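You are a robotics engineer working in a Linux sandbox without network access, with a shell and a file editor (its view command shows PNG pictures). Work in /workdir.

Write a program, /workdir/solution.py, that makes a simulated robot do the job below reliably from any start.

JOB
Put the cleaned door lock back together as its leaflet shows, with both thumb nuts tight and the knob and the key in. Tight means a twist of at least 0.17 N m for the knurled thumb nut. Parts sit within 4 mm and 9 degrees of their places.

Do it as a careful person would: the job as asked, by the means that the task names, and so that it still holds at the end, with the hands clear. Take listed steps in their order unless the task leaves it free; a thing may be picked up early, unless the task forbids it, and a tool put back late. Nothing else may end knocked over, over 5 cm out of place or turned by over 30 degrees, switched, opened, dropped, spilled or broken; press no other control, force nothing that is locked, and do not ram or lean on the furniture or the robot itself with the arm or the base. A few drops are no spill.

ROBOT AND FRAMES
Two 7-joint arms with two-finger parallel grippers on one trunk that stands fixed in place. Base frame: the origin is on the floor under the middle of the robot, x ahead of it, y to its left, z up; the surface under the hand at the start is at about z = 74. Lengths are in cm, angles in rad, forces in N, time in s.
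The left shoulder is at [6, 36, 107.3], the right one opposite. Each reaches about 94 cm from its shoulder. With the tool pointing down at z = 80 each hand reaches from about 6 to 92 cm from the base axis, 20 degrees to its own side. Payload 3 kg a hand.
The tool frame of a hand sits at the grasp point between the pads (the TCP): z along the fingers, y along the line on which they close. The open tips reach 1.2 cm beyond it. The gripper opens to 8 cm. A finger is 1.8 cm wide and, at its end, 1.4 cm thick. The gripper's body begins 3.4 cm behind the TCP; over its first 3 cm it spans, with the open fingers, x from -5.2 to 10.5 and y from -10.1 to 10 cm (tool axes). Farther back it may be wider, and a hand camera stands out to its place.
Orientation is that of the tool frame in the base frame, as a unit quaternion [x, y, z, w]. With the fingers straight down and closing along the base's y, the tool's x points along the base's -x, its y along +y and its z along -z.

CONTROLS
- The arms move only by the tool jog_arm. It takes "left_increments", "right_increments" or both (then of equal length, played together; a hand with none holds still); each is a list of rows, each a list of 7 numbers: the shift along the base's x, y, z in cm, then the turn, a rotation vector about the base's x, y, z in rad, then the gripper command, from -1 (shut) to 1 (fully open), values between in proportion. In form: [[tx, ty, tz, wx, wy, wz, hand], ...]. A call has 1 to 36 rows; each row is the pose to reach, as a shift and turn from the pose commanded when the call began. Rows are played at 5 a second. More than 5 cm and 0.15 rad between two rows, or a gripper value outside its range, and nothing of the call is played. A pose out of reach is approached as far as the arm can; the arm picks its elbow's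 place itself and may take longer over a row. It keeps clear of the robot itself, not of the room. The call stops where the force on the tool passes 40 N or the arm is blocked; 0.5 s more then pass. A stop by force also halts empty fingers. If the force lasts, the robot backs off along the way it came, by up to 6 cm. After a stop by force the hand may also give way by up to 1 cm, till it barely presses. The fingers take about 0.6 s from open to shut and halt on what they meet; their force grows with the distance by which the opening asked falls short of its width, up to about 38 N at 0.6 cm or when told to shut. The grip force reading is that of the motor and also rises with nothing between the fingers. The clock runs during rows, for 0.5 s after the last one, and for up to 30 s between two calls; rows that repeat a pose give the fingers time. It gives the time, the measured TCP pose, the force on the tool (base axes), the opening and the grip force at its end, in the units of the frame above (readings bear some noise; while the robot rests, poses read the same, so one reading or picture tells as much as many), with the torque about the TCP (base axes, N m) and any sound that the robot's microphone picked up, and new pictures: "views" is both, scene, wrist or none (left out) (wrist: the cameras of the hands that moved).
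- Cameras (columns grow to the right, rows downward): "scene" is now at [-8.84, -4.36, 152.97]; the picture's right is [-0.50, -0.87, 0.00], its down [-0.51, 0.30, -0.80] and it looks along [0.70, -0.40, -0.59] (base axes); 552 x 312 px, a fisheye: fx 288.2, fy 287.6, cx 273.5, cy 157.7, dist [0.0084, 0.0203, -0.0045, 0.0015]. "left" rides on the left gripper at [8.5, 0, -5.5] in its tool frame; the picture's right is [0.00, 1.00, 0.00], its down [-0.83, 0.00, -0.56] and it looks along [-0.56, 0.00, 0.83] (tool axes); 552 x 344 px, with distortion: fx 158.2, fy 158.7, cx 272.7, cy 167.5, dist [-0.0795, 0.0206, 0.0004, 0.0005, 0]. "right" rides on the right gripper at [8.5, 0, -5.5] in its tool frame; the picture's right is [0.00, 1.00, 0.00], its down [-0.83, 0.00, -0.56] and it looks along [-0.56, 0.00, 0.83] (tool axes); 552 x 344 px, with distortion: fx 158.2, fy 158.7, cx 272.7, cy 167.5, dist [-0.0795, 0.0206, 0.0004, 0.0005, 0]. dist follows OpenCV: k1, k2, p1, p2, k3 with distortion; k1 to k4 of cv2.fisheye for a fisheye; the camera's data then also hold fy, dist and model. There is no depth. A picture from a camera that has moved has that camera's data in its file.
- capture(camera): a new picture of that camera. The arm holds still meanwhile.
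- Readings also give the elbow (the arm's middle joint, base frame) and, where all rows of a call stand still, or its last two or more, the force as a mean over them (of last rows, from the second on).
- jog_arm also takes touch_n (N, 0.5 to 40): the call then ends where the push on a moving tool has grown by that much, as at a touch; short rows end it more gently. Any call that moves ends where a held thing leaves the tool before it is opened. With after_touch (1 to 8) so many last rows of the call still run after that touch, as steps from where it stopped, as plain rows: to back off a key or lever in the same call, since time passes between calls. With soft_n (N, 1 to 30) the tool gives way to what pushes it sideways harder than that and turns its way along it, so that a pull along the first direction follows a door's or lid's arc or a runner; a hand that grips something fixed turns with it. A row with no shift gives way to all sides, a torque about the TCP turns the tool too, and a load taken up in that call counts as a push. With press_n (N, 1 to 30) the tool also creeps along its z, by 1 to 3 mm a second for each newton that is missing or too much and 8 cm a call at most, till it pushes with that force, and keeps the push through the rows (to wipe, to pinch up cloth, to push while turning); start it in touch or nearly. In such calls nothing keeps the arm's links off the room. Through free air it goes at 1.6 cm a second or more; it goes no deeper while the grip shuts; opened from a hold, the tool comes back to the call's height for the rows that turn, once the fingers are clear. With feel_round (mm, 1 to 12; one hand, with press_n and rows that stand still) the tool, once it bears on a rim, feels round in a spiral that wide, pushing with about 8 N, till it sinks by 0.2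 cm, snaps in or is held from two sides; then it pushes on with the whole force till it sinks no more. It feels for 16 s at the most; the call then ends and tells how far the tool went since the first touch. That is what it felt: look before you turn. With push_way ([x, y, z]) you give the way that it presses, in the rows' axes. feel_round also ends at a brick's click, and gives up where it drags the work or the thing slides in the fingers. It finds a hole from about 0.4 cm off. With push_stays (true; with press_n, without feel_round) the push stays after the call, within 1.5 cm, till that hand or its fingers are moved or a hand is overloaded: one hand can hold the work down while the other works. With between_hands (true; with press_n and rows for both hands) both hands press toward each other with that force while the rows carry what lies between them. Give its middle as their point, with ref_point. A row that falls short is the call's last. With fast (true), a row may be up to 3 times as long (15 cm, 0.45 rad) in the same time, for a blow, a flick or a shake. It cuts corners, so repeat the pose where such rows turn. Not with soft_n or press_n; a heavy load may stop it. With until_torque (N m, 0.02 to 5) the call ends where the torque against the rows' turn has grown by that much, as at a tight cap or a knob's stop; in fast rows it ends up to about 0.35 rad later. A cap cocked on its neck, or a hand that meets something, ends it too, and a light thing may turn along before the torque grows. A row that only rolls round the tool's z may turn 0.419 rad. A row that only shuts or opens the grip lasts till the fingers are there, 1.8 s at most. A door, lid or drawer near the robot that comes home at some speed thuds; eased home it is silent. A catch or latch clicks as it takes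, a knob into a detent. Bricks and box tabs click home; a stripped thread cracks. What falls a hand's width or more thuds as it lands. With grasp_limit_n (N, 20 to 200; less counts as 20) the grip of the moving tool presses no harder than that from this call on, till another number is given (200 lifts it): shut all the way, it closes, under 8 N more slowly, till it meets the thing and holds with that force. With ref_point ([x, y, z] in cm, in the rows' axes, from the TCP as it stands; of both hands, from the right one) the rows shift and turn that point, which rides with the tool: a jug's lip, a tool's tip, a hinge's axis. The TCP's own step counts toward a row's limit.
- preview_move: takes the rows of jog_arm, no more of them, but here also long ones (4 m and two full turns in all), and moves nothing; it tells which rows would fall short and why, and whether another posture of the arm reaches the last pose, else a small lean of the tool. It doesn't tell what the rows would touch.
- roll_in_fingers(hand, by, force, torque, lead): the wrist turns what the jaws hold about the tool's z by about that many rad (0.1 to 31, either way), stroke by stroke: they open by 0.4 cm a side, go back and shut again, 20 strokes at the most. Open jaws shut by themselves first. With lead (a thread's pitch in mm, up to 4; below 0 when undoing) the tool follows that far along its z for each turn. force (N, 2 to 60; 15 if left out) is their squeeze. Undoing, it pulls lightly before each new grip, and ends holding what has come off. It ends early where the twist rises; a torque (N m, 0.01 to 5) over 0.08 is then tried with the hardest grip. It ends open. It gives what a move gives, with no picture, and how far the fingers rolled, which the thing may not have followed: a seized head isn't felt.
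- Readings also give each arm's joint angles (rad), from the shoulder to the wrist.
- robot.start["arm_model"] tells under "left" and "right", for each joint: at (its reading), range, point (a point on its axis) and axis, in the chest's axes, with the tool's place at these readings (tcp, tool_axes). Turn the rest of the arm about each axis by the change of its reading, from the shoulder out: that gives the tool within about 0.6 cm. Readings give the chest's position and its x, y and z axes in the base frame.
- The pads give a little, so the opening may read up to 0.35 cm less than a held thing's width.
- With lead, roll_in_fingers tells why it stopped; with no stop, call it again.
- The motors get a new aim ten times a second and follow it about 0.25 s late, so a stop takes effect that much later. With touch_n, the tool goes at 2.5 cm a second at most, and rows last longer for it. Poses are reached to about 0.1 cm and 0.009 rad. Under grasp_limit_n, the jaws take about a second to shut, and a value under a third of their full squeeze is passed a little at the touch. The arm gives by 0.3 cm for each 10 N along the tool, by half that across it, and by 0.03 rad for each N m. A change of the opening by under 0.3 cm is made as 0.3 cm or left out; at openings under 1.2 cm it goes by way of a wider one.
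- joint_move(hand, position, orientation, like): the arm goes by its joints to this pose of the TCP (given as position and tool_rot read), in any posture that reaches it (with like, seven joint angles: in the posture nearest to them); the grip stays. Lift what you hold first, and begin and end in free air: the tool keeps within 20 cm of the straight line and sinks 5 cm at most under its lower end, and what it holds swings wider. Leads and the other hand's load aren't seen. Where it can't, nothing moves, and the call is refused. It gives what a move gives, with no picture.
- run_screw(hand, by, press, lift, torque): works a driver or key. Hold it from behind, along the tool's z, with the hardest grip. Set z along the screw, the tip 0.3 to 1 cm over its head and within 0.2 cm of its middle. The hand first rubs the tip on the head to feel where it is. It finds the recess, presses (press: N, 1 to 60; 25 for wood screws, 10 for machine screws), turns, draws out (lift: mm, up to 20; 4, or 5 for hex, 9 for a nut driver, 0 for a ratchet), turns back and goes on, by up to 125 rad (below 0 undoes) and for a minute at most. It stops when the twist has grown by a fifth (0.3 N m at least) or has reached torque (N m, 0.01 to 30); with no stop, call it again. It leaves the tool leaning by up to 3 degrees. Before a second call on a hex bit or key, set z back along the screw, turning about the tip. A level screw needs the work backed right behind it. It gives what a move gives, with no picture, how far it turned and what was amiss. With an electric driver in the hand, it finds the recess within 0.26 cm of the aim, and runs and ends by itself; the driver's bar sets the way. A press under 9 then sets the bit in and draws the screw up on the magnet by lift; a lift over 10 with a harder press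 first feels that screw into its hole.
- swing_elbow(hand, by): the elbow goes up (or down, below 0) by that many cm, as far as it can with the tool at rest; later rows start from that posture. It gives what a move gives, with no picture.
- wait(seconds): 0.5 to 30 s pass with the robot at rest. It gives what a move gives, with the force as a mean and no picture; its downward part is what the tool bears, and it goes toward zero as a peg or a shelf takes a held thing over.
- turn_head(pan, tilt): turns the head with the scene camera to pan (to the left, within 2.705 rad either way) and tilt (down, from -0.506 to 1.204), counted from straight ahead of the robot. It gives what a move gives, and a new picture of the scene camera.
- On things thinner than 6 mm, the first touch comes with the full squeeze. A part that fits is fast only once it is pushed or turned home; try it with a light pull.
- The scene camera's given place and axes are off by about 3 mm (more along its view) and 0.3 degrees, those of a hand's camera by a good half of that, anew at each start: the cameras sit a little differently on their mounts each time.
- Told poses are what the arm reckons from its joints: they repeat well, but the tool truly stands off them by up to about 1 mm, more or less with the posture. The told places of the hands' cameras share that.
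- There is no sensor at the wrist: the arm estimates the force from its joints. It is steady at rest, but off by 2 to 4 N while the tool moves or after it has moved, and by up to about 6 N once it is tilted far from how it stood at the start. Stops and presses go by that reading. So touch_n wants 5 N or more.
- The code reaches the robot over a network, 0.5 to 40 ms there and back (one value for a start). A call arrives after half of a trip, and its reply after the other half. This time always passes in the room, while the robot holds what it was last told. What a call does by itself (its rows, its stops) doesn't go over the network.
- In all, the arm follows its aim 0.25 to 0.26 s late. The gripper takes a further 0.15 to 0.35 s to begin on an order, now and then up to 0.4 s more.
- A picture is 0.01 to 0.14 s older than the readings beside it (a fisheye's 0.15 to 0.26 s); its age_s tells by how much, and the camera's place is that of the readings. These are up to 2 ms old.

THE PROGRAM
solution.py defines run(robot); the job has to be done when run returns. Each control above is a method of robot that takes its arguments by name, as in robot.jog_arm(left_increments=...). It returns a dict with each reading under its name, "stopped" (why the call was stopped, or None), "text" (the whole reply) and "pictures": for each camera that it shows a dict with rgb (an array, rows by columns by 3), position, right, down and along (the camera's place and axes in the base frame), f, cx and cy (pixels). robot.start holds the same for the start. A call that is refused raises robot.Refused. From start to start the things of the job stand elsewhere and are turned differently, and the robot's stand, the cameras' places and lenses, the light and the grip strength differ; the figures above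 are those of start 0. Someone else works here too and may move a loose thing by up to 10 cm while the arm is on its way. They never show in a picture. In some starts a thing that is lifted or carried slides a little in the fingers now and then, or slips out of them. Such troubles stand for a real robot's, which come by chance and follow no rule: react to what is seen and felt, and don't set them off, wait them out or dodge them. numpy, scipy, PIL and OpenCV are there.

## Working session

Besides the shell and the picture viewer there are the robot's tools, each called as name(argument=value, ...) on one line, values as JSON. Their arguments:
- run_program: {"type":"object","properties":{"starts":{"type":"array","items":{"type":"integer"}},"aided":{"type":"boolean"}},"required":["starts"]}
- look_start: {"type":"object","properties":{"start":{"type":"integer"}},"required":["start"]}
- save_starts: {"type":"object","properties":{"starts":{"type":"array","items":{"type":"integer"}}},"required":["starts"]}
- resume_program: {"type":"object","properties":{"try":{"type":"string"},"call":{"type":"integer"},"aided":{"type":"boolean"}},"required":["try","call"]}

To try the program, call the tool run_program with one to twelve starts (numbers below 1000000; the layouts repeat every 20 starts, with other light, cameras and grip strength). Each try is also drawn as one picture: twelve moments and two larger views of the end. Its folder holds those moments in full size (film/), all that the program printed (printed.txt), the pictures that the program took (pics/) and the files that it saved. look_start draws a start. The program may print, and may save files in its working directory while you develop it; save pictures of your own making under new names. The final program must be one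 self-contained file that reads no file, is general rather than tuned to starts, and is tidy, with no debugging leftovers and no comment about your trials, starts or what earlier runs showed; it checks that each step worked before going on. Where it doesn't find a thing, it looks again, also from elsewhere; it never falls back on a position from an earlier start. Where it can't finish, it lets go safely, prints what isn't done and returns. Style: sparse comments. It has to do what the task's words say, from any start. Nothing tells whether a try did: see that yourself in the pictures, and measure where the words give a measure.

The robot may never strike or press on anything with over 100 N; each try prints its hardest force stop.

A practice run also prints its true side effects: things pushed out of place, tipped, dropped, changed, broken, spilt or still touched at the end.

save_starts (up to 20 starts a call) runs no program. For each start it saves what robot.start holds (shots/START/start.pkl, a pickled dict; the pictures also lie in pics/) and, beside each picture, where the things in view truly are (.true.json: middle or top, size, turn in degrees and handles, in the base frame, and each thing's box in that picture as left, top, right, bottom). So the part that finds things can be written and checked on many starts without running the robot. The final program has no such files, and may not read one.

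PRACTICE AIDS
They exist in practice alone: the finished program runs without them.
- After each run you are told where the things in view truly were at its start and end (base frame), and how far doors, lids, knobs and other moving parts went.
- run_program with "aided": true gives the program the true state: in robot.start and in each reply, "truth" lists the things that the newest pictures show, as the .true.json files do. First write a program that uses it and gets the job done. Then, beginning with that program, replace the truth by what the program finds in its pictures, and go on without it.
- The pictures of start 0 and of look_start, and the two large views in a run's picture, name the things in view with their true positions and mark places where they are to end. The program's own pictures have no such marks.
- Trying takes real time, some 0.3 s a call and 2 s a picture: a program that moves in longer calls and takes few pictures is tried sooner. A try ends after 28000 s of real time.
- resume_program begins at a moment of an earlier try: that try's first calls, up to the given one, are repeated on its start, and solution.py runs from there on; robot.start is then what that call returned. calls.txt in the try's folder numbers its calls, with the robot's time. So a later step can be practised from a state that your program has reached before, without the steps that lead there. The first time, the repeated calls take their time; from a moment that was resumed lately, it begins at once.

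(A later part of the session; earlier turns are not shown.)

```bash
cd /workdir && cat src/e_parts.py src/f_scene.py
```

```text
def spins(axis, count, about=(0, 0, 0)):
    return [twisted(HOME, np.r_[0, 0, 0, axis * 2 * np.pi * i / count], np.array(about)) for i in range(count)]


def grips_at(points, closings, approaches, widths, depths, costs, aside=0.0, askew=np.eye(3)):
    """Ways to hold a part: the tool's pose in the part's frame as it comes and as it holds, the width and a cost.

    depths tell how far the points lie beyond the TCP; askew is a turn of the tool that shutting the jaws takes out.
    """
    grips = np.recarray(len(closings), [("tool", float, (4, 4)), ("holding", float, (4, 4)), ("width", float), ("cost", float)])
    axes = np.stack([np.cross(closings, approaches), closings, approaches], -1)
    offsets = np.outer(aside, X) - np.outer(depths, Z)
    for poses, turned in ((grips.holding, axes), (grips.tool, axes @ askew)):
        poses[:] = HOME
        poses[:, :3, :3], poses[:, :3, 3] = turned, points + (turned @ offsets[..., None])[..., 0]
    grips.width, grips.cost = widths, costs
    return grips


def from_above(point, closing, width, depth, pitches=(0,), turns=2, cost=0.0):
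    closings = np.repeat([spin[:3, :3] @ closing for spin in spins(Z, turns)], len(pitches), 0)
    pitches = np.tile(rad(pitches), turns)
    approaches = Rotation.from_rotvec(closings * pitches[:, None]).apply(-Z)
    return grips_at(point, closings, approaches, width, depth, cost + 4 * np.abs(pitches))


def pinches(points, closings, width, cost=0.0):
    return [(np.array(point, float), closing, width, cost) for point in points for closing in closings]


def around(axis, start):
    return [turn(axis * rad(by)) @ start for by in range(0, 180, 10)]


class Part:
    """A loose part. place is where it belongs and entry the height of its underside when it starts to go in.

    grips are fit for putting it in, and holds are lines through it at whose ends it may be pinched to move it about.
    alike are the turns that leave it the same, and stand is a pose that the board offers it.
    """

    def __init__(self, name, shape, material, place, entry, grips, holds=(), alike=(HOME,), stand=None):
        self.name, self.shape, self.material, self.place, self.entry = name, shape, material, frame(place), entry
        self.grips, self.holds, self.alike = np.hstack(grips).view(np.recarray), holds, alike
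        self.stand = None if stand is None else frame(stand)
        self.tall = bool(shape.high[2] > 3)
        self.pose, self.sure, self.fitted, self.not_at = None, False, False, []

    def carrying(self, rng, count=40000):
        """Many grips from above on the part as it lies, some shallow, off the middle or askew."""
        points, closings, widths, costs = (np.array(column) for column in zip(*self.holds))
        up = self.pose[2, :3]
        odds = np.maximum(0.8 - np.abs(closings @ up), 1e-6) ** 2
        chosen = rng.choice(len(odds), count, p=odds / odds.sum())
        closings = closings[chosen] * rng.choice([-1, 1], (count, 1))
        pitches = rng.uniform(-1, 1, (count, 1)) * rng.choice([0.2, 0.95], (count, 1))
        approaches = Rotation.from_rotvec(closings * pitches).apply(unit(closings * (closings @ up)[:, None] - up + 1e-9))
        depths = rng.uniform(0.3, 1.05, count)
        aside, roll, yaw = (rng.uniform(-1, 1, (count, 3)) * (rng.random((count, 3)) < 0.5) * [0.6, 0.4, 0.25]).T
        costs = (costs[chosen] + 2 * np.maximum(0, depths - 0.6) + 6 * np.maximum(0, depths - 0.9)
                 + 2 * np.abs(aside) + 4 * np.abs(roll) + 5 * np.abs(yaw))
        askew = Rotation.from_rotvec(np.outer(roll, X) + np.outer(yaw, Z)).as_matrix()
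        return grips_at(points[chosen], closings, approaches, widths[chosen], depths, costs, aside, askew)

    def allows(self, grip, opening):
        """Whether the hand keeps clear of the part, both open and, but for the pads, shut."""
        for tool, width in ((grip.tool, opening - 0.25), (grip.holding, grip.width + 0.24)):
            points, boxes = apply(inv(tool), self.shape.skin)[:, None], hand_boxes(width)
            if np.any(np.all((points > boxes[:, 0]) & (points < boxes[:, 1]), 2)):
                return False
        return True

    @property
    def centre(self):
        return apply(self.pose, self.shape.centre)

    def righted(self, pose):
        return max((pose @ turned for turned in self.alike), key=lambda other: round(other[2, 2], 3))

    def nearest(self, pose, to):
        """Of the poses that look like this one, that which is least turned from another."""
        return max((pose @ turned for turned in self.alike), key=lambda other: np.sum(other[:3, :3] * to[:3, :3]))

    def apart(self, a, b):
        probes = self.shape.probes[0][:16] + self.shape.centre
        return np.linalg.norm(apply(self.nearest(a, b), probes) - apply(b, probes), axis=1).max()


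def lock_parts():
    """The parts, in the leaflet's order."""
    slants = (0, 12, -12, 24, -24, 36, -36, 48, -48, 60, -60)
    lever = dict(grips=[from_above(point, closing, width, depth, cost=cost + extra)
                        for point, closing, width, cost in (((-1.2, 0, 0.17), Y, 2.56, 0), ((0, 0, 0.17), X, 5.76, 1))
                        for depth, extra in ((0.95, 0), (1.1, 0.7))],
                 holds=pinches([(-2, 0, 0.22), (-1.2, 0, 0.22), (-0.2, 0, 0.22), (-1.2, 0, 0.13)], [Y], 2.56)
                 + pinches([(0, 0, 0.22), (0, 0, 0.13)], [X], 5.76, 0.5),
                 alike=spins(X, 2, LEVER.centre))
    nut = dict(grips=[from_above((0, 0, 0.87), Y, 2.38, 0.6, turns=24)], alike=spins(Z, 24),
               holds=pinches([(0, 0, 0.75), (0, 0, 1.0)], around(Z, X), 2.38)
               + pinches([(0, 0, 0.65), *[(*(0.5 * way[:2] * s), 0.65) for way in (X, Y) for s in (1, -1)]], [Z], 1.3, 1))
    return [
        Part("dead bolt", DEAD_BOLT, "blue", (-3.65, -1.6, FLOOR), RIM, [from_above((-4.95, 0, 0.85), Y, 2.56, 0.6)],
             pinches([(x, 0, z) for x in (-4.8, -3.8, -2.8) for z in (0.5, 1.1)], [Y], 2.56)
             + pinches([(-1, 0, 0.2), (0.3, 0, 0.2)], [Y], 2.2, 1)
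             + pinches([(-3.85, y, 1.15) for y in (-0.7, 0, 0.7)], [X], 3.3, 1)
             + pinches([(-3.4, y, 0.77) for y in (-0.7, 0, 0.7)], [Z], 1.55, 1)),
        Part("brass lever", LEVER, "brass", (-1.28, -1.6, 0.6), 1.75, stand=(*BRASS_REST, 1), **lever),
        Part("copper lever", LEVER, "copper", (-1.28, -1.6, 0.97), 1.75, stand=(*COPPER_REST, 1), **lever),
        Part("latch", LATCH, "brass", (-2.45, 2.4, FLOOR), RIM, [from_above((0.1, 0, 0.7), Y, 0.8, 0.85)],
             pinches([(x, 0, z) for x in (-2, -0.7, 0.5) for z in (0.35, 0.7)], [Y], 0.8)
             + pinches([(-4.2, 0, 0.5), (-4.2, 0, 1.1)], [Y], 1.76, 1.5) + pinches([(2.3, 0, 0.45)], [Y], 4.04, 1)
             + pinches([(4.07, y, z) for y in (-1.6, 1.6) for z in (0.3, 0.55)], [X], 4.61, 1)
             + pinches([(-0.8, 0, 0.53)], [Z], 1.07, 1)),
        Part("follower", FOLLOWER, "brass", (*HUB, FLOOR), 1.15, [from_above((0, 0, 1.32), Y, 1.64, 0.93, turns=24)],
             pinches([(0, 0, 0.25), (0, 0, 0.8), (0, 0, 1.32)], around(Z, X), 1.64)
             + 4 * pinches([(0, 0, 0.7)], [Y], 2.7, 0.5)
             + 2 * pinches([(x, y, 0.79) for x in (-0.35, 0.35) for y in (-0.35, 0.35)], [Z], 1.58, 0.5), spins(Z, 2)),
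        Part("spring", SPRING, "steel", (5.54, 2.4, FLOOR), 1.15, [from_above((0, 0, 0.6), Y, 1.16, 0.82)],
             pinches([(x, 0, 0.6) for x in (-0.8, 0, 0.8)], around(X, Y), 1.16) + 5 * pinches([(0, 0, 0.6)], [X], 3.0, 1.5),
             [a @ b for a in spins(X, 72, SPRING.centre) for b in spins(Z, 2)]),
        Part("cover", COVER, "black", (0, 0, LEDGE), STUD_TOP, [from_above((*HUB, 0.9), Y, 2.78, 0.72, turns=24)],
             pinches([(*HUB, 0.9)], around(Z, X), 2.78), stand=(*COVER_REST, 1)),
        Part("first nut", NUT, "steel", (*STUDS[0], 2.28), STUD_TOP, **nut),
        Part("second nut", NUT, "steel", (*STUDS[1], 2.28), STUD_TOP, **nut),
        Part("key", KEY, "steel", (*KEYHOLE, FLOOR), 2.28,
             [from_above((0, 0, 5.6), Y, 0.44, 0.35, slants), from_above((0, 0, 5.6), X, 2.4, 0.7, slants, cost=2)],
             pinches([(0, 0, 5.6)], [X], 2.4) + pinches([(0, 0, 5.6)], [Y], 0.44) + pinches([(0, 0, 3.4)], around(Z, X)[::3], 0.56),
             stand=(*KEY_HOLDER, 0)),
        Part("knob", KNOB, "brass", (*HUB, 0.85), 3.4, [from_above((0, 0, 4.95), Y, 4.4, 0.34, slants, turns=24)],
             pinches([(0, 0, 4.95)], around(Z, X), 4.4), spins(Z, 4), (*KNOB_HOLDER, 0.3))]


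class Heights:
    """How high things stand over each spot of the table."""

    CELL, LOW, SIZE = 0.1, np.array([-52, -36]), (1040, 760)

    def __init__(self, values=None):
        self.values = np.full(self.SIZE, TABLE, np.float32) if values is None else values
        self.widened = {}

    @classmethod
    def cells(cls, points):
        cells = np.rint((points[..., :2] - cls.LOW) / cls.CELL).astype(int)
        return tuple(np.clip(cells[..., i], 0, cls.SIZE[i] - 1) for i in (0, 1))

    def adding(self, things):
        values = self.values.copy()
        for shape, pose in things:
            points = apply(pose, shape.shell)
            np.maximum.at(values, self.cells(points), np.float32(points[:, 2]))
        return Heights(values)

    def at(self, points, margin=0.0):
        if margin not in self.widened:
            size = 2 * round(margin / self.CELL) + 1
            self.widened[margin] = cv2.dilate(self.values, cv2.getStructuringElement(cv2.MORPH_ELLIPSE, (size, size)))
        return self.widened[margin][self.cells(points)]

    def gap(self, points, margin=0.0):
        return (points[:, 2] - self.at(points, margin)).min()

    def gaps(self, piece, tools, openings, margin):
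        points = hand_points()[piece]
        spread, wide, clear = (0, 0.25 + 2 * margin, 0.15 + margin) if piece == "body" else (0.5, margin, 0.05)
        local = points + spread * np.reshape(openings, (-1, 1, 1)) * np.sign(points) * Y
        placed = local @ tools[:, :3, :3].transpose(0, 2, 1) + tools[:, None, :3, 3]
        return (placed[..., 2] - self.at(placed, wide)).min(1) - clear

    def room(self, tool, opening, margin, fingers=True):
        """How far the hand could come down before it is too near to something."""
        return min(self.gaps(piece, tool[None], opening, margin)[0] for piece in (hand_points() if fingers else ["body"]))

    def fits(self, tools, openings, margin):
        """At which of many poses the hand has room."""
        free = np.ones(len(tools), bool)
        for piece in hand_points():
            free[free] = self.gaps(piece, tools[free], openings[free], margin) > 0
        return free


class Scene:
    """What lies where, in the board's frame. lock is the pose of the case, which stands loose."""

    def __init__(self):
        self.parts, self.lock = lock_parts(), HOME
        self.bare = Heights()
        corners = Heights.cells(np.array([BOARD.low, BOARD.high]))
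        self.bare.values[tuple(slice(low, high + 1) for low, high in corners)] = 0
        self.mark_surroundings(np.zeros(Heights.SIZE, bool))

    @property
    def loose(self):
        return [part for part in self.parts if not part.fitted]

    def place(self, part):
        return self.lock @ part.place

    def things(self, *but):
        return [(CASE, self.lock)] + [(p.shape, p.pose) for p in self.parts if p.pose is not None and p not in but]

    def blockers(self, *but):
        return self.things(*but) + [(HOLDERS, HOME), (BOARD, HOME)]

    def heights(self, *but, hopeful=False):
        return (self.low_sided if hopeful else self.fixed).adding(self.things(*but))

    def move_lock(self, lock):
        for part in self.parts:
            if part.fitted:
                part.pose = lock @ inv(self.lock) @ part.pose
        self.lock = lock

    def mark_surroundings(self, around):
        """Things behind the board count as leaning back like the leaflet; those beside it as high or, in hope, as low."""
        depth = cv2.distanceTransform(np.uint8(around), cv2.DIST_L2, 3) * Heights.CELL
        x, y = np.meshgrid(*[low + Heights.CELL * np.arange(size) for low, size in zip(Heights.LOW, Heights.SIZE)],
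                           indexing="ij")
        behind = (y > BOARD.high[1]) & (np.abs(x) < BOARD.high[0] + 1)
        self.around = around
        self.fixed, self.low_sided = (
            Heights(np.float32(np.where(around, np.where(behind, TABLE + 2.1 * depth, beside), self.bare.values)))
            .adding([(HOLDERS, HOME)]) for beside in (7.5, 2.0))

    def map_surroundings(self, views, cell=0.4):
        """Marks where large things cover the table beside and behind the board."""
        high = Heights.LOW + Heights.CELL * np.array(Heights.SIZE)
        hull = Hull(views, "table", np.r_[Heights.LOW, TABLE], np.r_[high, TABLE + 0.1], cell)
        x, y = hull.grid[:, :, 0, 0], hull.grid[:, :, 0, 1]
        covered = (hull.values[..., 0] < 0.03) & (y > BOARD.low[1] - 1)
        covered &= (np.abs(x) > BOARD.high[0] + 0.8) | (y > BOARD.high[1] + 0.8)
        covered = ndimage.binary_opening(np.pad(covered, 8, "edge"), np.ones((12, 12)))[8:-8, 8:-8]
        self.mark_surroundings(cv2.resize(np.uint8(covered), Heights.SIZE[::-1], interpolation=cv2.INTER_NEAREST) > 0)

    def hull(self, part, views, low, high, cell):
        top = 7.4 if part.tall else 4.0
        hull = Hull(views, part.material, np.r_[low, TABLE], np.r_[high, top], cell)
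        for shape, pose in self.things(part):
            hull.clear(shape, pose)
        return hull

    def locate(self, part, views, hull, allowed, guesses=(), count=300):
        """The pose that explains the views best, and how well."""
        shape, blockers, ground = part.shape, self.blockers(part), self.bare.at

        def refined(pose, play=FREE):
            centre = apply(pose, shape.centre)
            seeing = [view for view in views if sample(view.unblocked, view.project(centre[None]))[0] > 0.5]
            seeing = sorted(seeing, key=lambda view: np.linalg.norm(view.eye - centre))[:4]
            near = [other for other in blockers if np.linalg.norm(apply(other[1], other[0].centre) - centre)
                    < other[0].radius + shape.radius + 6]
            pose, support = fit(shape, pose, seeing, play, others=near, reaches=(5, 3.5, 2.5, 1.5, 1.5))
            centre = apply(pose, shape.centre)
            sunk = max(0, -self.bare.gap(apply(pose, shape.skin)) - 0.15)
            merit = support + 0.5 * hull.match(shape, pose[None, :3, :3], centre[None])[0] - sunk - ~allowed(centre)
            return part.righted(pose), merit

        guesses = [pose for pose in (*guesses, part.stand) if pose is not None and allowed(apply(pose, shape.centre))]
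        for pose in hull.search(shape, ground, allowed, count):
            if len(guesses) < 9 and all(part.apart(pose, other) > 0.6 for other in guesses):
                guesses.append(pose)
        best = max(map(refined, guesses), key=lambda result: result[1])
        rng = np.random.default_rng(0)
        for _ in range(6):
            twist = rng.normal(size=6) * np.repeat([0.25, min(0.3, 0.4 / shape.radius)], 3)
            best = max(best, refined(twisted(best[0], twist, apply(best[0], shape.centre))), key=lambda result: result[1])
        if angle(best[0][:3, 2], Z) < rad(14):
            level = twisted(best[0], np.r_[0, 0, 0, rotvec(aligning(best[0][:3, 2], Z))], apply(best[0], shape.centre))
            level = refined(level, UPRIGHT)
            best = level if level[1] > best[1] - 0.05 else best
        return best

    def survey(self, views, parts):
        """Finds the parts anew in views of the whole board."""
        for part in parts:
            part.pose, part.sure = None, False
        for part in sorted(parts, key=lambda part: (part.stand is None, -part.shape.high[2] * part.shape.radius ** 2)):
            def allowed(points):
                free = ~self.around[Heights.cells(points)] & (self.bare.at(points, 6.0) > TABLE / 2)
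                for spot in part.not_at:
                    free &= np.linalg.norm(points[..., :2] - spot[:2], axis=-1) > 1.5
                return free

            hull = self.hull(part, views, BOARD.low[:2] - 8, BOARD.high[:2] + 8, 0.3)
            part.pose, part.merit = self.locate(part, views, hull, allowed, count=800)

    def inspect(self, part, views):
        """The pose of a part near where it is thought to be, and how well that explains the views."""
        spot, span = part.centre[:2], part.shape.radius + 3
        return self.locate(part, views, self.hull(part, views, spot - span, spot + span, 0.2),
                           lambda points: np.linalg.norm(points[..., :2] - spot, axis=-1) < 3, [part.pose])
```

```bash
cd /workdir && cat src/f_t_planner.py src/g_worker.py
```

```text
@dataclass
class Move:
    """Take the part, which lies at pose, with this arm, grip and opening, and bring it to goal (None: into the lock)."""
    part: Part
    arm: Arm
    pose: np.ndarray
    grip: np.record
    opening: float
    cost: float
    goal: np.ndarray = None


class Planner:
    """Chooses the next move for a part: straight in, else to where it can be gripped better, else a part in its way."""

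    TIGHTNESS = ((0, 0.9, 0.5), (0.5, 0.5, 0.3), (1.8, 0.25, 0.1))

    def __init__(self, scene, right, left):
        self.scene, self.right, self.left = scene, right, left
        self.rng, self.doubts = np.random.default_rng(0), {}

    def distrust(self, move):
        """Makes moves like one that failed less welcome."""
        self.doubts.setdefault(move.part, []).append(move.pose @ move.grip.tool)

    @staticmethod
    def reaches(arm, tool):
        return arm.posture(tool) is not None and arm.posture(shifted(tool, 3 * Z)) is not None

    def picks(self, part, poses, grips, heights, arm):
        """The ways to take a part, which lies at any of the poses, the best first."""
        tools = (np.array(poses)[:, None] @ grips.tool).reshape(-1, 4, 4)
        lean = np.arccos(-np.clip(tools[:, 2, 2], -1, 1))
        costs = np.tile(grips.cost, len(poses)) + 2 * lean
        for failed in self.doubts.get(part, ()):
            costs += 2 * np.exp(-np.sum((tools - failed) ** 2, (1, 2)))
        index = np.flatnonzero(lean < rad(55))
        index, (extra, slack, margin) = np.tile(index, 3), np.repeat(self.TIGHTNESS, len(index), 0).T
        costs, openings = costs[index] + extra, np.clip(grips.width[index % len(grips)] + 2 * slack, 1.3, 8)
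        order = np.argsort(costs, kind="stable")
        for some in np.split(order, range(200, len(order), 1000)):
            for back, wide in itertools.product((0, 1, 2.2), np.unique(margin)):
                free = margin[some] != wide
                free[~free] = heights.fits(tools[index[some[~free]]] @ frame(-back * Z), openings[some[~free]], wide)
                some = some[free]
            for k in some:
                pose, grip = poses[index[k] // len(grips)], grips[index[k] % len(grips)]
                if part.allows(grip, openings[k]) and self.reaches(arm, tools[index[k]]):
                    yield Move(part, arm, pose, grip, openings[k], costs[k])

    def entries(self, part, place, heights, arm):
        """The grips with which the part can be set in at a place; those with room for the fingers, if there are any."""
        grips = part.grips[[heights.room(place @ grip.tool, 0, 0.2, fingers=False) > 0
                            and self.reaches(arm, place @ grip.tool) for grip in part.grips]]
        for margin, sunk in ((0.3, 0), (0.1, 0), (0, 0.25))[0 if len(part.grips) > 10 else 2:]:
            roomy = heights.fits(frame(sunk * Z) @ place @ grips.tool, np.maximum(1.5, grips.width + 0.5), margin)
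            if roomy.any():
                return grips[roomy]
        return grips

    def set_downs(self, part, heights, away_from=()):
        """Upright poses on free spots of the board, the most open first."""
        def distance(blocked):
            return cv2.distanceTransform(np.uint8(~blocked), cv2.DIST_L2, 5) * Heights.CELL

        grid = np.stack(np.meshgrid(np.arange(-24, 25, 3.0), np.arange(-17, 12, 3.0), [0]), -1).reshape(-1, 3)
        free, low = (distance(blocked)[Heights.cells(grid)] for blocked in (np.abs(heights.values) > 0.1, heights.values > 4))
        merit = np.minimum(free, 5) + 0.3 * np.minimum(low, 12) - 0.03 * np.linalg.norm(grid - part.centre, axis=1)
        for point in away_from:
            merit -= np.maximum(0, 14 - np.linalg.norm((grid - point)[:, :2], axis=1))
        poses = [frame(grid[i] - turn(Z * yaw) @ part.shape.centre * [1, 1, 0], turn(Z * yaw))
                 for i in np.argsort(-merit)[:10] for yaw in rad(self.rng.permutation(12) * 30)]
        footprints = [apply(pose, part.shape.skin) for pose in poses]
        return [pose for pose, points in zip(poses, footprints)
                if heights.at(points, 1.0).max() < 0.1 and heights.at(points).min() > -0.1]

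    @staticmethod
    def laid(part, upright, tilt_left):
        """The part's pose over an upright one with so much of its present tilt left, just touching the board."""
        righted = part.righted(part.pose)
        tilt = rotvec(aligning(Z, righted[:3, 2]))
        level = turn(-tilt) @ righted[:3, :3]
        axes = upright[:3, :3] @ level.T @ turn(unit(tilt) * min(tilt_left, np.linalg.norm(tilt))) @ level
        pose = frame(apply(upright, part.shape.centre) - axes @ part.shape.centre, axes) @ inv(righted) @ part.pose
        return shifted(pose, Z * (0.05 - apply(pose, part.shape.skin)[:, 2].min()))

    def staging(self, part, heights, goals, arm):
        """A move that lays the part down at one of the goals: upright if it can, on its side if it is upside down."""
        tilt = angle(part.righted(part.pose)[:3, 2], Z)
        levels = [(0, 0), (rad(12), 0.5), (rad(24), 1.5), (rad(32), 3)] * (not part.tall)
        levels += [(rad(90), 3)] * bool(tilt > rad(120)) + [(tilt, 8)] * bool(tilt > rad(30))
        if not levels or not goals:
            return None
        grips = part.carrying(self.rng)
        tools = np.array([self.laid(part, HOME, tilt_left) for tilt_left, _ in levels])[:, None] @ grips.holding
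        drops = np.maximum(0, 0.05 - lowest_of_hand(tools, grips.width + 1))
        extras = np.array(levels)[:, 1:] + 3 * drops + 99 * (drops > 0.4)
        grips.cost += extras.min(0)
        for move in itertools.islice(self.picks(part, [part.pose], grips[grips.cost < 99], heights, arm), 100):
            index = np.argmax(grips.cost == move.grip.cost)
            level = extras[:, index].argmin()
            for goal in goals:
                goal = shifted(self.laid(part, goal, levels[level][0]), Z * drops[level, index])
                tool = goal @ move.grip.holding
                if heights.room(tool, move.grip.width + 1, 0.3) > -0.1 and self.reaches(arm, tool):
                    return replace(move, goal=goal)
        return None

    def putting_down(self, part, in_hand, arm):
        """Where a held part can be laid down as it is."""
        heights = self.scene.heights(part)
        for goal in self.set_downs(part, heights):
            goal = self.laid(part, goal, np.pi)
            if heights.room(goal @ inv(in_hand), arm.width + 1, 0.3) > -0.4 and self.reaches(arm, goal @ inv(in_hand)):
                return goal
        raise Trouble(f"there is no room to put the {part.name} down")

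    def stowing(self, part, heights, arm):
        """A move that stands the key or the knob in its holder."""
        if not part.tall or np.linalg.norm(part.pose[:3, 3] - part.stand[:3, 3]) < 1:
            return None
        grips = self.entries(part, part.stand, heights, arm)
        move = next(self.picks(part, [part.pose @ turned for turned in part.alike], grips, heights, arm), None)
        return move and replace(move, goal=part.stand)

    def fetching(self, part, ignored, hopeful):
        heights = self.scene.heights(part, *ignored, hopeful=hopeful)
        grips = self.entries(part, self.scene.place(part), heights, self.right)

        def direct(pose, turns):
            return next(self.picks(part, [pose @ turned for turned in turns], grips, heights, self.right), None)

        move = direct(part.pose, part.alike)
        if not len(grips) or move and move.cost < 3 + 3 * part.tall:
            return move
        upright = [turned for turned in part.alike if turned[2, 2] > 0.999]
        goals = self.set_downs(part, heights)
        if not part.tall:
            goals = list(itertools.islice((pose for pose in goals if direct(pose, upright)), 30))
        for arm in (self.right, self.left):
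            if not move or move.cost > 6:
                other = self.stowing(part, heights, arm) or self.staging(part, heights, goals, arm)
                move = other if other and (not move or other.cost + 1 < move.cost) else move
        return move

    def clearing(self, other, part):
        heights = self.scene.heights(other)
        goals = self.set_downs(other, heights, [part.centre, self.scene.place(part)[:3, 3]])
        moves = (self.stowing(other, heights, arm) or self.staging(other, heights, goals, arm) for arm in (self.right, self.left))
        return next(filter(None, moves), None)

    def next_move(self, part):
        near = [other for other in self.scene.loose if other is not part and other.pose is not None
                and min(np.linalg.norm(other.centre - at) for at in (part.centre, self.scene.place(part)[:3, 3]))
                < other.shape.radius + (12 if other.tall else 6)]
        for hopeful in (False, True):
            move = self.fetching(part, [], hopeful)
            if not move and near and self.fetching(part, near, hopeful):
                blocking = near
                for other in sorted(near, key=lambda other: (other.shape is not KEY, -np.linalg.norm(other.centre - part.centre))):
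                    fewer = [one for one in blocking if one is not other]
                    blocking = fewer if fewer and self.fetching(part, fewer, hopeful) else blocking
                move = next(filter(None, (self.clearing(other, part) for other in blocking)), None)
            if move:
                return move
        raise Trouble(f"there is no room to take the {part.name}")


PARKED = {"left": frame((33, 34, 120), tool_axes(0)), "right": frame((40, -52, 105), tool_axes(0))}
TALLEST = 7.2


class Worker:
    """Moves one arm at a time about the scene, and looks with it, while the other waits aside."""

    def __init__(self, robot):
        self.scene, self.right, self.left = Scene(), Arm(robot, "right"), Arm(robot, "left")
        self.arm, self.held, self.in_hand = self.right, None, None

    def begin(self):
        for arm in (self.left, self.right):
            self.rise(arm)
        self.park(self.left)
        for spot in ((-5, 0, 31), (-5, -14, 31), (-5, 14, 31), (5, 0, 28), (-14, 0, 28)):
            self.arm.swing_to(camera_at(np.array(spot), 0, rad(15)))
            lock, support = find_case(self.arm.look())
            if support > 0.28:
                self.right.origin = self.left.origin = self.right.origin @ lock
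                return self.calibrate()
        raise Trouble("the lock case is not to be seen")

    def rise(self, arm):
        arm.move(shifted(arm.aim, Z * max(0, 20 - arm.aim[2, 3])), step=4.5)

    def park(self, arm):
        self.rise(arm)
        arm.swing_to(inv(arm.origin) @ PARKED[arm.side])

    def use(self, arm):
        if arm is not self.arm:
            self.park(self.arm)
            self.arm = arm
            arm.swing_to(camera_at(np.array([0, -6, 28]), rad(90)))
        if not arm.calibrated:
            self.calibrate()

    def calibrate(self):
        """Finds the camera's seat and the lock's place from views all round, and its height by a touch on the rim."""
        arm, lock, views = self.arm, self.scene.lock, []
        for bearing, yaw in ((-50, -45), (10, 20), (50, 90), (130, 90), (180, 180), (240, 225)):
            pose = lock @ camera_at(Z * 14.3 - turn(Z * rad(bearing)) @ X * 6.5, rad(yaw))
            if arm.posture(pose) is not None and self.scene.heights().room(pose, 8, 0.8) > 0:
                self.travel(pose, 8)
                views.append(arm.look())
        if arm is self.right:
            calibrate(arm, views, lock, [])
            above = frame((0, CASE.low[1] + 0.2, RIM + 2.2), tool_axes(rad(90)))
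            self.travel(above, 0)
            arm.move(shifted(above, -2 * Z), step=0.1, touch_n=5)
            arm.origin = shifted(arm.origin, Z * (arm.pose[2, 3] - RIM - 1.33))
            self.left.origin = arm.origin
        if calibrate(arm, views, lock, self.scene.things()[1:]) < 0.3:
            raise Trouble("the case doesn't look as it should")
        arm.calibrated = True

    def room(self, heights, tool):
        gap = heights.room(tool, self.arm.opening, 0.5)
        if self.held is None:
            return min(gap, tool[2, 3] - TALLEST - 0.3)
        return min(gap, heights.gap(apply(tool @ self.in_hand, self.held.shape.skin), 0.6))

    def travel(self, goal, opening=None):
        """Goes up, across and down, clear of everything; an empty hand takes the new opening once it is up."""
        arm, heights, step = self.arm, self.scene.heights(self.held), 4.5 if self.held is None else 2.5
        way = arm.way_to(goal, 0.8 * step)
        cruise = max(pose[2, 3] + 1.2 - self.room(heights, pose) for pose in way)
        way = [shifted(pose, Z * max(0, cruise - pose[2, 3])) for pose in way]
        stop = arm.move(way[0], step, rest=0) if way[0][2, 3] > arm.aim[2, 3] + 0.5 else None
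        arm.opening = arm.opening if opening is None else opening
        way = [arm.aim] + way[1:] + [way[-1]]
        stop = stop or arm.follow([pose for a, b in zip(way, way[1:]) for pose in arm.line_to(b, step, a)])
        if not stop and way[-1][2, 3] > goal[2, 3] + 0.01:
            stop = arm.move(goal, 0.5, touch_n=8) if goal[2, 3] < TALLEST else arm.move(goal, step)
        if stop:
            raise Trouble(f"the {arm.side} arm was stopped on its way: {stop}")

    def viewpoint(self, centre, taken):
        """A pose from which the camera sees the centre, from another side than at the bearings taken; and its bearing."""
        def off(a, b):
            return abs((a - b + np.pi) % (2 * np.pi) - np.pi)

        def cost(option):
            bearing, yaw, radius = option
            crowding = sum(max(0, rad(80) - off(bearing, other)) for other in taken)
            return 4 * crowding + off(yaw, facing) - 0.1 * off(bearing, yaw) + 0.4 * abs(radius - 8.5)

        heights, facing = self.scene.heights(), np.arctan2(*-self.arm.aim[1::-1, 0])
        options = [(yaw + aside, yaw, radius) for yaw in rad(np.arange(0, 360, 30))
                   for aside in rad([-80, -55, -30, 0, 30, 55, 80]) for radius in (8.5, 5, 12)]
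        for bearing, yaw, radius in sorted(options, key=cost):
            pose = camera_at(centre * [1, 1, 0] + Z * 14.5 - turn(Z * bearing) @ X * radius, yaw)
            if heights.room(pose, 8, 0.6) > 0 and self.arm.posture(pose) is not None:
                return pose, bearing
        raise Trouble("there is nowhere to look from")

    def look_round(self, centre):
        views, taken = [], []
        for _ in range(3):
            pose, bearing = self.viewpoint(centre, taken)
            self.travel(pose, 8)
            views.append(self.arm.look())
            taken.append(bearing)
        return views

    def survey(self):
        """Looks the whole table over and finds all loose parts anew."""
        self.use(self.right)
        views = []
        for y, way in ((-19, 1), (-6, -1), (7, 1)):
            if y > 0:
                self.scene.map_surroundings(views)
            for x in (-22 * way, 0, 22 * way):
                for back, yaw in itertools.product((0, 4, 8), (90, 120, 60, 150, 30)):
                    pose = camera_at(np.array([x - np.sign(x) * back, y, 22]), rad(yaw), rad(10))
                    if self.scene.heights().room(pose, 8, 0.8) > 0.5 and self.arm.posture(pose) is not None:
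                        self.travel(pose, 8)
                        views.append(self.arm.look())
                        break
        self.scene.map_surroundings(views)
        self.scene.survey(views, self.scene.loose)

    def find(self, part):
        """Makes sure from near by how a loose part lies."""
        for _ in range(4):
            pose, merit = self.scene.inspect(part, self.look_round(part.centre))
            if merit > 0.6:
                part.pose, part.sure = pose, True
                return
            part.not_at.append(part.centre)
            self.survey()
        raise Trouble(f"the {part.name} is not to be found")
```

```bash
cd /workdir && cat src/h_fitter.py dev/p_debug.py dev/hooks.py dev/rec.py dev/lib.py dev/data.py dev/build.py
```

```text
IN_FINGERS = np.array([0.03, 0.01, 0.003, 0.002, 0.004, 0.002])
SLID = np.array([0.1, 0.01, 0.1, 0.003, 0.1, 0.003])
ALONG_TABLE = np.array([0.1, 0.1, 1e-5, 1e-5, 1e-5, 0.01])
FEELING = ((0, 0), (0.1, 0), (-0.1, 0), (0, 0.1), (0, -0.1), (0.2, 0), (-0.2, 0))


class Fitter(Worker):
    """Picks the parts up and puts them in."""

    def __init__(self, robot):
        super().__init__(robot)
        self.planner, self.gripped = Planner(self.scene, self.right, self.left), None

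    def pick(self, move):
        self.use(move.arm)
        arm, part, grip = move.arm, move.part, move.grip
        self.travel(move.pose @ grip.tool @ frame(-2.2 * Z), move.opening)
        pose, support = fit(part.shape, move.pose, [arm.look()], ALONG_TABLE, others=self.scene.blockers(part))
        part.sure = False
        if support < 0.15 or part.apart(pose, move.pose) > 0.5:
            raise Trouble(f"the {part.name} isn't where it was")
        tool = pose @ grip.tool
        arm.settle(tool @ frame(-2.2 * Z), 0.08)
        bias = (arm.aim - arm.pose)[:3, 3] * [1, 1, 0]
        way = [shifted(tool @ frame(-back * Z), bias) for back in (1.7, 1.3, 0.9, 0.65, 0.45, 0.3, 0.15, 0)]
        arm.follow(way, touch_n=7)
        if (inv(tool) @ arm.pose)[2, 3] < -0.35:
            raise Trouble(f"the fingers met something at the {part.name}")
        arm.set_opening(0)
        if not -0.45 < arm.width - grip.width < 0.3 or arm.width < 0.2:
            raise Trouble(f"the grip on the {part.name} failed")
        self.gripped = frame((inv(arm.pose) @ tool)[:3, 3] * [1, 0, 1]) @ inv(grip.holding)
        self.held, self.in_hand = part, self.gripped
        stop = arm.move(shifted(arm.aim, 1.6 * Z), step=0.4, rest=0)
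        if stop:
            raise Trouble(f"lifting the {part.name} failed: {stop}")

    def check_hold(self, in_lock):
        """Finds the held part in a new picture, and the case beside it."""
        arm, part, scene = self.arm, self.held, self.scene
        view = arm.look()
        expected, axes = arm.pose @ self.gripped, arm.pose[:3, :3]
        pose, support = fit(part.shape, expected, [view], IN_FINGERS, axes, reaches=(3, 2, 1.5, 1.5))
        self.loose_fit = fit(part.shape, expected, [view], SLID, axes, reaches=(6, 4, 3, 2, 1.5, 1.5))
        self.in_hand = inv(arm.pose) @ pose
        if in_lock:
            lock, _ = fit(CASE, scene.lock, [view], ALONG_TABLE / 5, others=scene.things(part)[1:] + [(part.shape, pose)],
                          reaches=(2.5, 1.5, 1.5))
            scene.move_lock(lock)
        return support

    def insert(self, part, in_lock):
        """Sets the held part in at its place in the lock or in its holder, feeling about if it meets an edge."""
        arm = self.arm
        entry = part.entry if in_lock else HOLDERS.high[2]
        depth = entry + 0.3 - (part.place if in_lock else part.stand)[2, 3]

        def tool_at(height, offset=(0, 0)):
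            place = self.scene.place(part) if in_lock else part.stand
            tool = shifted(place, Z * height) @ inv(self.in_hand)
            return shifted(tool, unit(np.cross(tool[:3, 1], -Z)) * offset[0] + tool[:3, 1] * offset[1])

        self.travel(tool_at(max(depth + 0.7, 3.2)))
        self.check_hold(in_lock)
        arm.move(tool_at(depth), step=0.4, touch_n=7)
        self.check_hold(in_lock)
        for offset in FEELING:
            arm.settle(tool_at(depth, offset))
            arm.move(shifted(arm.aim, -Z * (depth + 0.15)), step=0.15, rest=0, touch_n=7)
            self.short = short = (arm.pose - tool_at(0))[2, 3]
            if short < (0.72 if part.shape is NUT else 0.35):
                return
            arm.move(shifted(arm.aim, Z * (depth - short)), step=0.5, rest=0)
        raise Trouble(f"the {part.name} doesn't go in")

    def set_down(self, goal):
        tool = goal @ inv(self.in_hand)
        self.travel(shifted(tool, 1.2 * Z))
        self.arm.move(tool, step=0.15, touch_n=6)

    def let_go(self, slack):
        arm, part = self.arm, self.held
        part.pose, self.held = arm.pose @ self.in_hand, None
        arm.set_opening(max(1.5, arm.width + 0.1 + 2 * slack))
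        arm.move(arm.aim @ frame(-2.5 * Z), step=0.6, rest=0)

    def screw(self, part):
        arm = self.arm
        for _ in range(4):
            reply = arm.read(arm.robot.roll_in_fingers(hand=arm.side, by=30, torque=0.25, lead=1.0))
            arm.commanded = arm.told
            if reply["stopped"]:
                break

    def verify(self, part):
        scene = self.scene
        views = self.look_round(apply(scene.place(part), part.shape.centre))
        lock, self.lock_support = max((fit(CASE, twisted(scene.lock, np.r_[0, 0, 0, Z * yaw], part.centre), views, LEVEL,
                                           others=scene.things()[1:], reaches=(5, 3, 2, 1.5))
                                       for yaw in rad([0, -5, -10, -15] if part.shape is NUT else [0])), key=lambda r: r[1])
        scene.move_lock(lock)
        place = scene.place(part)
        part.pose, support = max((fit(part.shape, pose, views, others=scene.blockers(part)) for pose in (part.pose, place)),
                                 key=lambda result: result[1])
        part.fitted = support > 0.25 and part.apart(part.pose, place) < 0.5
        return support

    def carry_out(self, move):
        part = move.part
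        self.pick(move)
        if move.goal is None:
            self.insert(part, True)
            if part.shape is NUT:
                self.screw(part)
            self.let_go(0.22 + 0.6 * (part.entry > 2.5))
            self.verify(part)
        elif move.goal is part.stand:
            self.insert(part, False)
            self.let_go(0.8)
        else:
            self.set_down(move.goal)
            self.let_go(0.5)

    def recover(self):
        arm, part = self.arm, self.held
        if part is not None and arm.width > 0.2:
            arm.move(shifted(arm.aim, 2 * Z), step=0.5)
            part.pose = arm.pose @ self.in_hand
            self.set_down(self.planner.putting_down(part, self.in_hand, arm))
            return self.let_go(0.5)
        if part is not None:
            pose = arm.pose @ self.in_hand
            part.pose, self.held = shifted(pose, -Z * pose[2, 3]), None
        arm.set_opening(max(arm.opening, arm.width + 0.8))
        arm.move(arm.aim @ frame(-2.5 * Z), step=1)

    def install(self, part):
        wanted = part
        for _ in range(10):
            move = None
            try:
                if not wanted.sure:
                    self.use(self.right)
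                    self.find(wanted)
                move = self.planner.next_move(part)
                wanted = move.part
                if wanted.sure:
                    wanted = part
                    self.carry_out(move)
                if part.fitted:
                    return
            except Trouble as trouble:
                print(trouble)
                if move:
                    self.planner.distrust(move)
                self.recover()
        raise Trouble(f"the {part.name} is not in its place")


def run(robot):
    fitter = Fitter(robot)
    try:
        fitter.begin()
        fitter.survey()
        for part in fitter.scene.parts:
            fitter.install(part)
        fitter.park(fitter.arm)
    except Trouble as trouble:
        print(trouble)
# dev wrapper: logs steps, keeps all views
import pickle,time,traceback,sys
np.set_printoptions(precision=2,suppress=True,linewidth=200)
_LOG=open('log.txt','w'); _REC=[]; _ST={'n':0,'tag':'','truth':{},'t':0,'F':None}
def log(*a): print(f"[{_ST['n']} {_ST['t']:.0f}s]",*a,file=_LOG,flush=True)
def _show(pose): return f"{pose[:3,3]} yaw {np.degrees(np.arctan2(pose[1,0],pose[0,0])):.1f} tilt {np.degrees(angle(pose[:3,2],Z)):.1f}"
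def _tw(t): return f"{t[:3]} {np.degrees(t[3:]).round(1)}"
_NAMES={'brass latch bolt':'latch','brass follower':'follower','coil spring':'spring','blued dead bolt':'dead bolt','brass lever':'brass lever','copper lever':'copper lever','black lock cover':'cover','brass door knob':'knob','old door key':'key','knurled thumb nut':'nut'}
def _true(part,near=None):
    F=_ST['F']; c=[t for t in _ST['truth'].get('last',[]) if _NAMES.get(t['name'],'?') in part.name and 'size' in t]
    if not c: return 'no truth'
    near=part.centre if near is None else near
    t=min(c,key=lambda t:np.linalg.norm(apply(inv(F.right.origin),t['centre'])-near))
    return f"true-est {apply(inv(F.right.origin),t['centre'])-near} yaw {(t.get('yaw',0)+270)%360-180:.0f} tilt {t.get('tilt',0)}"
class _Robot:
    def __init__(s,r): s._r=r; s.start=r.start; s.Refused=r.Refused
    def __getattr__(s,k):
        f=getattr(s._r,k)
        def call(**kw):
            _ST['n']+=1; o=f(**kw); _ST['t']=o.get('time_s',_ST['t'])
            _ST['grip']=o.get('right_grasp_force',_ST.get('grip'))
            if o.get('truth'): _ST['truth']['last']=o['truth']
            if o.get('stopped') or k=='roll_in_fingers' or 'out of reach' in o['text'] or 'sound' in o['text'].lower() or 'feel_round' in kw: log('   !',k,' '.join(l for l in o['text'].split('\n') if not l.startswith(('left_','right_','time_s','chest','head','right joints','left joints'))).split('; the commanded pose')[0].replace('the force on the tool changed by as much as was asked','TOUCH')[:420])
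            return o
        return call
def _wrap(cls,name,after=None,before=None):
    f=getattr(cls,name)
    def g(s,*a,**k):
        old=_ST['tag']; _ST['tag']=old+'/'+name; b=before(s,*a,**k) if before else None; t=time.process_time()
        try: r=f(s,*a,**k)
        except Trouble as e: log(name,'TROUBLE',e); raise
        finally: _ST['tag']=old
        if after: log(name,after(s,r,b,*a,**k),f'({time.process_time()-t:.0f}s)' if time.process_time()-t>3 else '')
        return r
    setattr(cls,name,g)
_look=Arm.look
def _l(s):
    v=_look(s); F=_ST['F']
    _REC.append(dict(n=_ST['n'],tag=_ST['tag'],side=s.side,pose=s.told,w=s.width,origin=s.origin,mount=s.mount,joints=s.joints,truth=_ST['truth'].get('last'),
        pic=dict(rgb=cv2.imencode('.png',v.rgb)[1],dist=v.lens,f=v.focal[0],fy=v.focal[1],cx=v.middle[0],cy=v.middle[1],position=v.told[:3,3],right=v.told[:3,0],down=v.told[:3,1],along=v.told[:3,2]),
        parts=[(p.pose,p.fitted) for p in F.scene.parts],lock=F.scene.lock,gripped=F.gripped,held=F.held and F.held.name,in_hand=F.in_hand))
    v.index=len(_REC)-1; return v
Arm.look=_l
_init=Worker.__init__
def _i(s,r): _init(s,r); _ST['F']=s
Worker.__init__=_i
HOOKS
_run=run
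def run(robot):
    try: _run(_Robot(robot))
    except Exception: log(traceback.format_exc()); print(traceback.format_exc()[-600:])
    log('END'); pickle.dump(dict(views=_REC,around=np.packbits(_ST['F'].scene.around)),open('rec.pkl','wb'))
_wrap(Worker,'calibrate',lambda s,r,b:f"{s.arm.side} origin {_show(s.arm.origin)} mount {_tw(twist_between(HOME,s.arm.mount))}")
_wrap(Worker,'survey',lambda s,r,b:' '.join(f"{p.name[:3]}:{p.merit:.2f}@{p.centre[0]:.0f},{p.centre[1]:.0f}" for p in s.scene.loose))
_wrap(Scene,'inspect',lambda s,r,b,p,v:f"v{v[0].index} {p.name} {r[1]:.2f} {_show(r[0])} {_true(p,apply(r[0],p.shape.centre))}")
_wrap(Planner,'next_move',lambda s,r,b,p:f"{r.arm.side} {r.part.name} cost {r.cost:.1f} open {r.opening:.1f} lean {np.degrees(angle((r.pose@r.grip.tool)[:3,2],-Z)):.0f} -> {'lock' if r.goal is None else _show(r.goal)}")
_wrap(Fitter,'pick',lambda s,r,b,m:f"w {s.arm.width:.2f}/{m.grip.width} F {_ST['grip']} hold {(s.in_hand@m.grip.holding)[:3,3]}")
def _inh(s,p): return _tw(np.r_[apply(p,s.held.shape.centre)-apply(s.gripped,s.held.shape.centre),rotvec(p@inv(s.gripped))])
_wrap(Fitter,'check_hold',lambda s,r,b,i:f"v{len(_REC)-1} {r:.2f} {_inh(s,s.in_hand)} loose {s.loose_fit[1]:.2f} {_inh(s,inv(s.arm.pose)@s.loose_fit[0])} lock {(s.scene.lock-b)[:2,3]} {np.degrees(twist_between(b,s.scene.lock)[5]):.1f}",lambda s,i:s.scene.lock)
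_wrap(Fitter,'insert',lambda s,r,b,p,i:f"short {s.short:.2f}")
_wrap(Fitter,'screw',lambda s,r,b,p:f"z {s.arm.pose[2,3]-b:.2f}",lambda s,p:s.arm.pose[2,3])
_wrap(Fitter,'verify',lambda s,r,b,p:f"v{len(_REC)-3} {p.name} {'OK' if p.fitted else 'BAD'} {r:.2f} off {_tw(twist_between(s.scene.place(p),p.nearest(p.pose,s.scene.place(p))))} lock {s.lock_support:.2f} {_tw(twist_between(HOME,s.scene.lock))} {_true(p)}")
_wrap(Fitter,'recover',lambda s,r,b:'')
import sys,time; sys.path.insert(0,'dev')
from lib import *
class Rec:
    def __init__(s,name):
        s.dir=sorted(glob.glob(f'runs/*{name}*'))[-1]; s.d=load(s.dir+'/rec.pkl'); s.r=s.d['views']
    def arm(s,i):
        a=FakeArm(s.r[i]['side']); a.origin,a.mount=s.r[i]['origin'],s.r[i]['mount']; return a
    def view(s,i,arm=None):
        r=s.r[i]; pic=dict(r['pic']); pic['rgb']=cv2.imdecode(pic['rgb'],1)
        v=view_of(dict(r,pic=pic),arm or s.arm(i)); v.rec=r; return v
    def views(s,ii,at=None):
        a=s.arm(ii[-1] if at is None else at); return [s.view(i,a) for i in ii]
    def scene(s,i):
        S=Scene()
        for p,(pose,f) in zip(S.parts,s.r[i]['parts']): p.pose,p.fitted=pose,f
        if 'lock' in s.r[i]: S.lock=s.r[i]['lock']
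        S.mark_surroundings(np.unpackbits(s.d['around'])[:np.prod(Heights.SIZE)].reshape(Heights.SIZE)>0)
        return S
    def find(s,tag): return [i for i,r in enumerate(s.r) if tag in r['tag']]
def part(S,n): return [p for p in S.parts if p.name.startswith(n)][0]
def robot_stub(n=0):
    class R: start=load(f'shots/{n}/start.pkl'); Refused=Exception
    return R
def bright(im): return (255*(im/255.)**.75).astype(np.uint8)
import glob,os
_d=os.path.dirname(os.path.abspath(__file__))
for _f in sorted(glob.glob(_d+'/../src/*.py')): exec(compile(open(_f).read(),_f,'exec'))
import pickle
def load(f): return pickle.load(open(f,'rb'))
def save(f,im): cv2.imwrite(f,np.ascontiguousarray(im[...,::-1]) if im.ndim==3 else im)
def up(im,k): return cv2.resize(im,None,fx=k,fy=k,interpolation=cv2.INTER_CUBIC)
def sheet(ims,per):
    h=max(i.shape[0] for i in ims); w=max(i.shape[1] for i in ims)
    ims=[np.pad(i,((0,h-i.shape[0]),(0,w-i.shape[1]),(0,0))) for i in ims]; ims+=[ims[0]*0]*(-len(ims)%per)
    return np.vstack([np.hstack(ims[i:i+per]) for i in range(0,len(ims),per)])
np.set_printoptions(precision=3,suppress=True,linewidth=160)
class FakeArm:
    def __init__(s,side='right'): s.mount=np.eye(4); s.side=side; s.origin=np.eye(4)
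def view_of(rec,arm):
    arm.told=rec['pose'] if 'pose' in rec else frame(rec['p'],rec['R']); arm.width=rec['w']
    v=View(rec['pic'],arm); v.truth=rec.get('truth'); return v
def overlay(v,items,half=(45,35),k=4,others=(),at=None):
    """items: [(shape,pose)]"""
    m=np.round(v.project(apply(items[0][1],items[0][0].centre) if at is None else at)); m=np.clip(m,0,[551,343])
    im=up(cv2.getRectSubPix(v.rgb,(2*half[0],2*half[1]),(m[0]+.5,m[1]+.5)),k); im=(255*(im/255.)**.75).astype(np.uint8)
    for (shape,pose),c in zip(items,[(255,0,0),(0,255,255),(255,0,255),(0,255,0)]*5):
        pts,_=v.outline(shape,pose,[o for o in list(others)+list(items) if o[1] is not pose])
        for p in v.project(apply(pose,pts))[::2]:
            cv2.circle(im,tuple(np.int32(((p-m-.5+np.array(half))*k-.5+k/2-k/2)*16)),9,c,-1,cv2.LINE_AA,4)
    return im
def show(pose):
    z=pose[:3,2]; return f"{pose[:3,3]} yaw {np.degrees(np.arctan2(pose[1,0],pose[0,0])):.1f} tilt {np.degrees(angle(z,Z)):.1f}"
def bright(im): return (255*(im/255.)**.75).astype(np.uint8)
import sys,time; sys.path.insert(0,'dev')
from lib import *
SH=dict(latch=LATCH,follower=FOLLOWER,spring=SPRING,dead=DEAD_BOLT,brass=LEVER,copper=LEVER,cover=COVER,knob=KNOB,key=KEY,nut=NUT)
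NAMES={'brass latch bolt':'latch','brass follower':'follower','coil spring':'spring','blued dead bolt':'dead','brass lever':'brass','copper lever':'copper','black lock cover':'cover','brass door knob':'knob','old door key':'key','knurled thumb nut':'nut'}
def runs(): return {int(f.split('start')[1].split('/')[0]):f for f in sorted(glob.glob('runs/*/data.pkl'))}
def truepose(t):
    sh=SH[NAMES[t['name']]]; R=turn(Z*rad(t['yaw'])); return frame(np.array(t['centre'])-R@sh.centre,R)
class Data:
    def __init__(s,n,cal=True):
        s.d=d=load(runs()[n]); s.A=FakeArm(); s.L=FakeArm('left')
        s.V={k:view_of(r,s.L if 'left' in k else s.A) for k,r in d.items() if isinstance(r,dict)}
        s.things=d['things']; c=[t for t in s.things if t['name']=='black lock case'][0]['centre']
        s.true=frame([c[0],c[1],74.9],turn(-Z*np.pi/2))
        if cal: s.A.origin,s.sup=s.calibrated(n)
        s.close={}
        for k,r in d.items():
            if isinstance(r,dict) and 'thing' in r: s.close.setdefault(k[:-2],(r['thing'],[]))[1].append(s.V[k])
    def get(s,p): return [v for k,v in s.V.items() if k.startswith(p)]
    def calibrated(s,n):
        f=f'tmp/cal{n}.pkl'
        if not os.path.exists(f):
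            s.A.origin=s.true; r=calibrate(s.A,s.get('calright')+s.get('over')+s.get('survey4')+s.get('survey1'),HOME,[]); r=(s.A.origin,r); pickle.dump((r,s.A.mount),open(f,'wb'))
        r,s.A.mount=load(f); return r
    def truth(s,name):
        n={'dead bolt':'dead','brass lever':'brass','copper lever':'copper','first nut':'nut','second nut':'nut'}.get(name,name)
        return [dict(t,c=apply(inv(s.true),t['centre'])) for t in s.things if NAMES.get(t['name'])==n]
# usage: build.py [debug] [extra dev files appended]
import sys,glob
src=''.join(open(f).read() for f in sorted(glob.glob('/workdir/src/*.py')))
for f in sys.argv[1:]:
    src+='\n\n'+(open('/workdir/dev/p_debug.py').read().replace('HOOKS',open('/workdir/dev/hooks.py').read()) if f=='debug' else open(f).read())
open('/workdir/solution.py','w').write(src); compile(src,'s','exec'); print(src.count('\n'),'lines')
```

```bash
cd /workdir && ls runs/012_start22 runs/012_start22/film; sed -n 130,140p runs/012_start22/calls.txt | cut -c1-260; tail -c 1500 runs/012_start22/printed.txt
```

```text
runs/012_start22:
calls.txt
film
film.png
log.txt
pics
printed.txt
rec.pkl
solution.py

runs/012_start22/film:
00_0s.png
01_30s.png
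02_56s.png
03_82s.png
04_137s.png
05_177s.png
06_208s.png
07_262s.png
08_310s.png
09_386s.png
10_452s.png
11_534s.png
130 255.9 s jog_arm
131 255.9 s capture
132 257.0 s jog_arm
133 257.9 s jog_arm
134 258.8 s jog_arm
135 259.7 s jog_arm
136 262.2 s jog_arm
137 263.8 s jog_arm
138 265.3 s jog_arm
139 266.1 s jog_arm
140 268.1 s jog_arm
the right arm was stopped on its way: stopped in row 1 (right hand): the held thing left the tool; the commanded pose is now the measured one
there is no room to take the spring
there is no room to take the spring
there is no room to take the spring
there is no room to take the spring
there is no room to take the spring
there is no room to take the spring
there is no room to take the spring
there is no room to take the spring
there is no room to take the spring
there is no room to take the spring
the spring is not in its place
```

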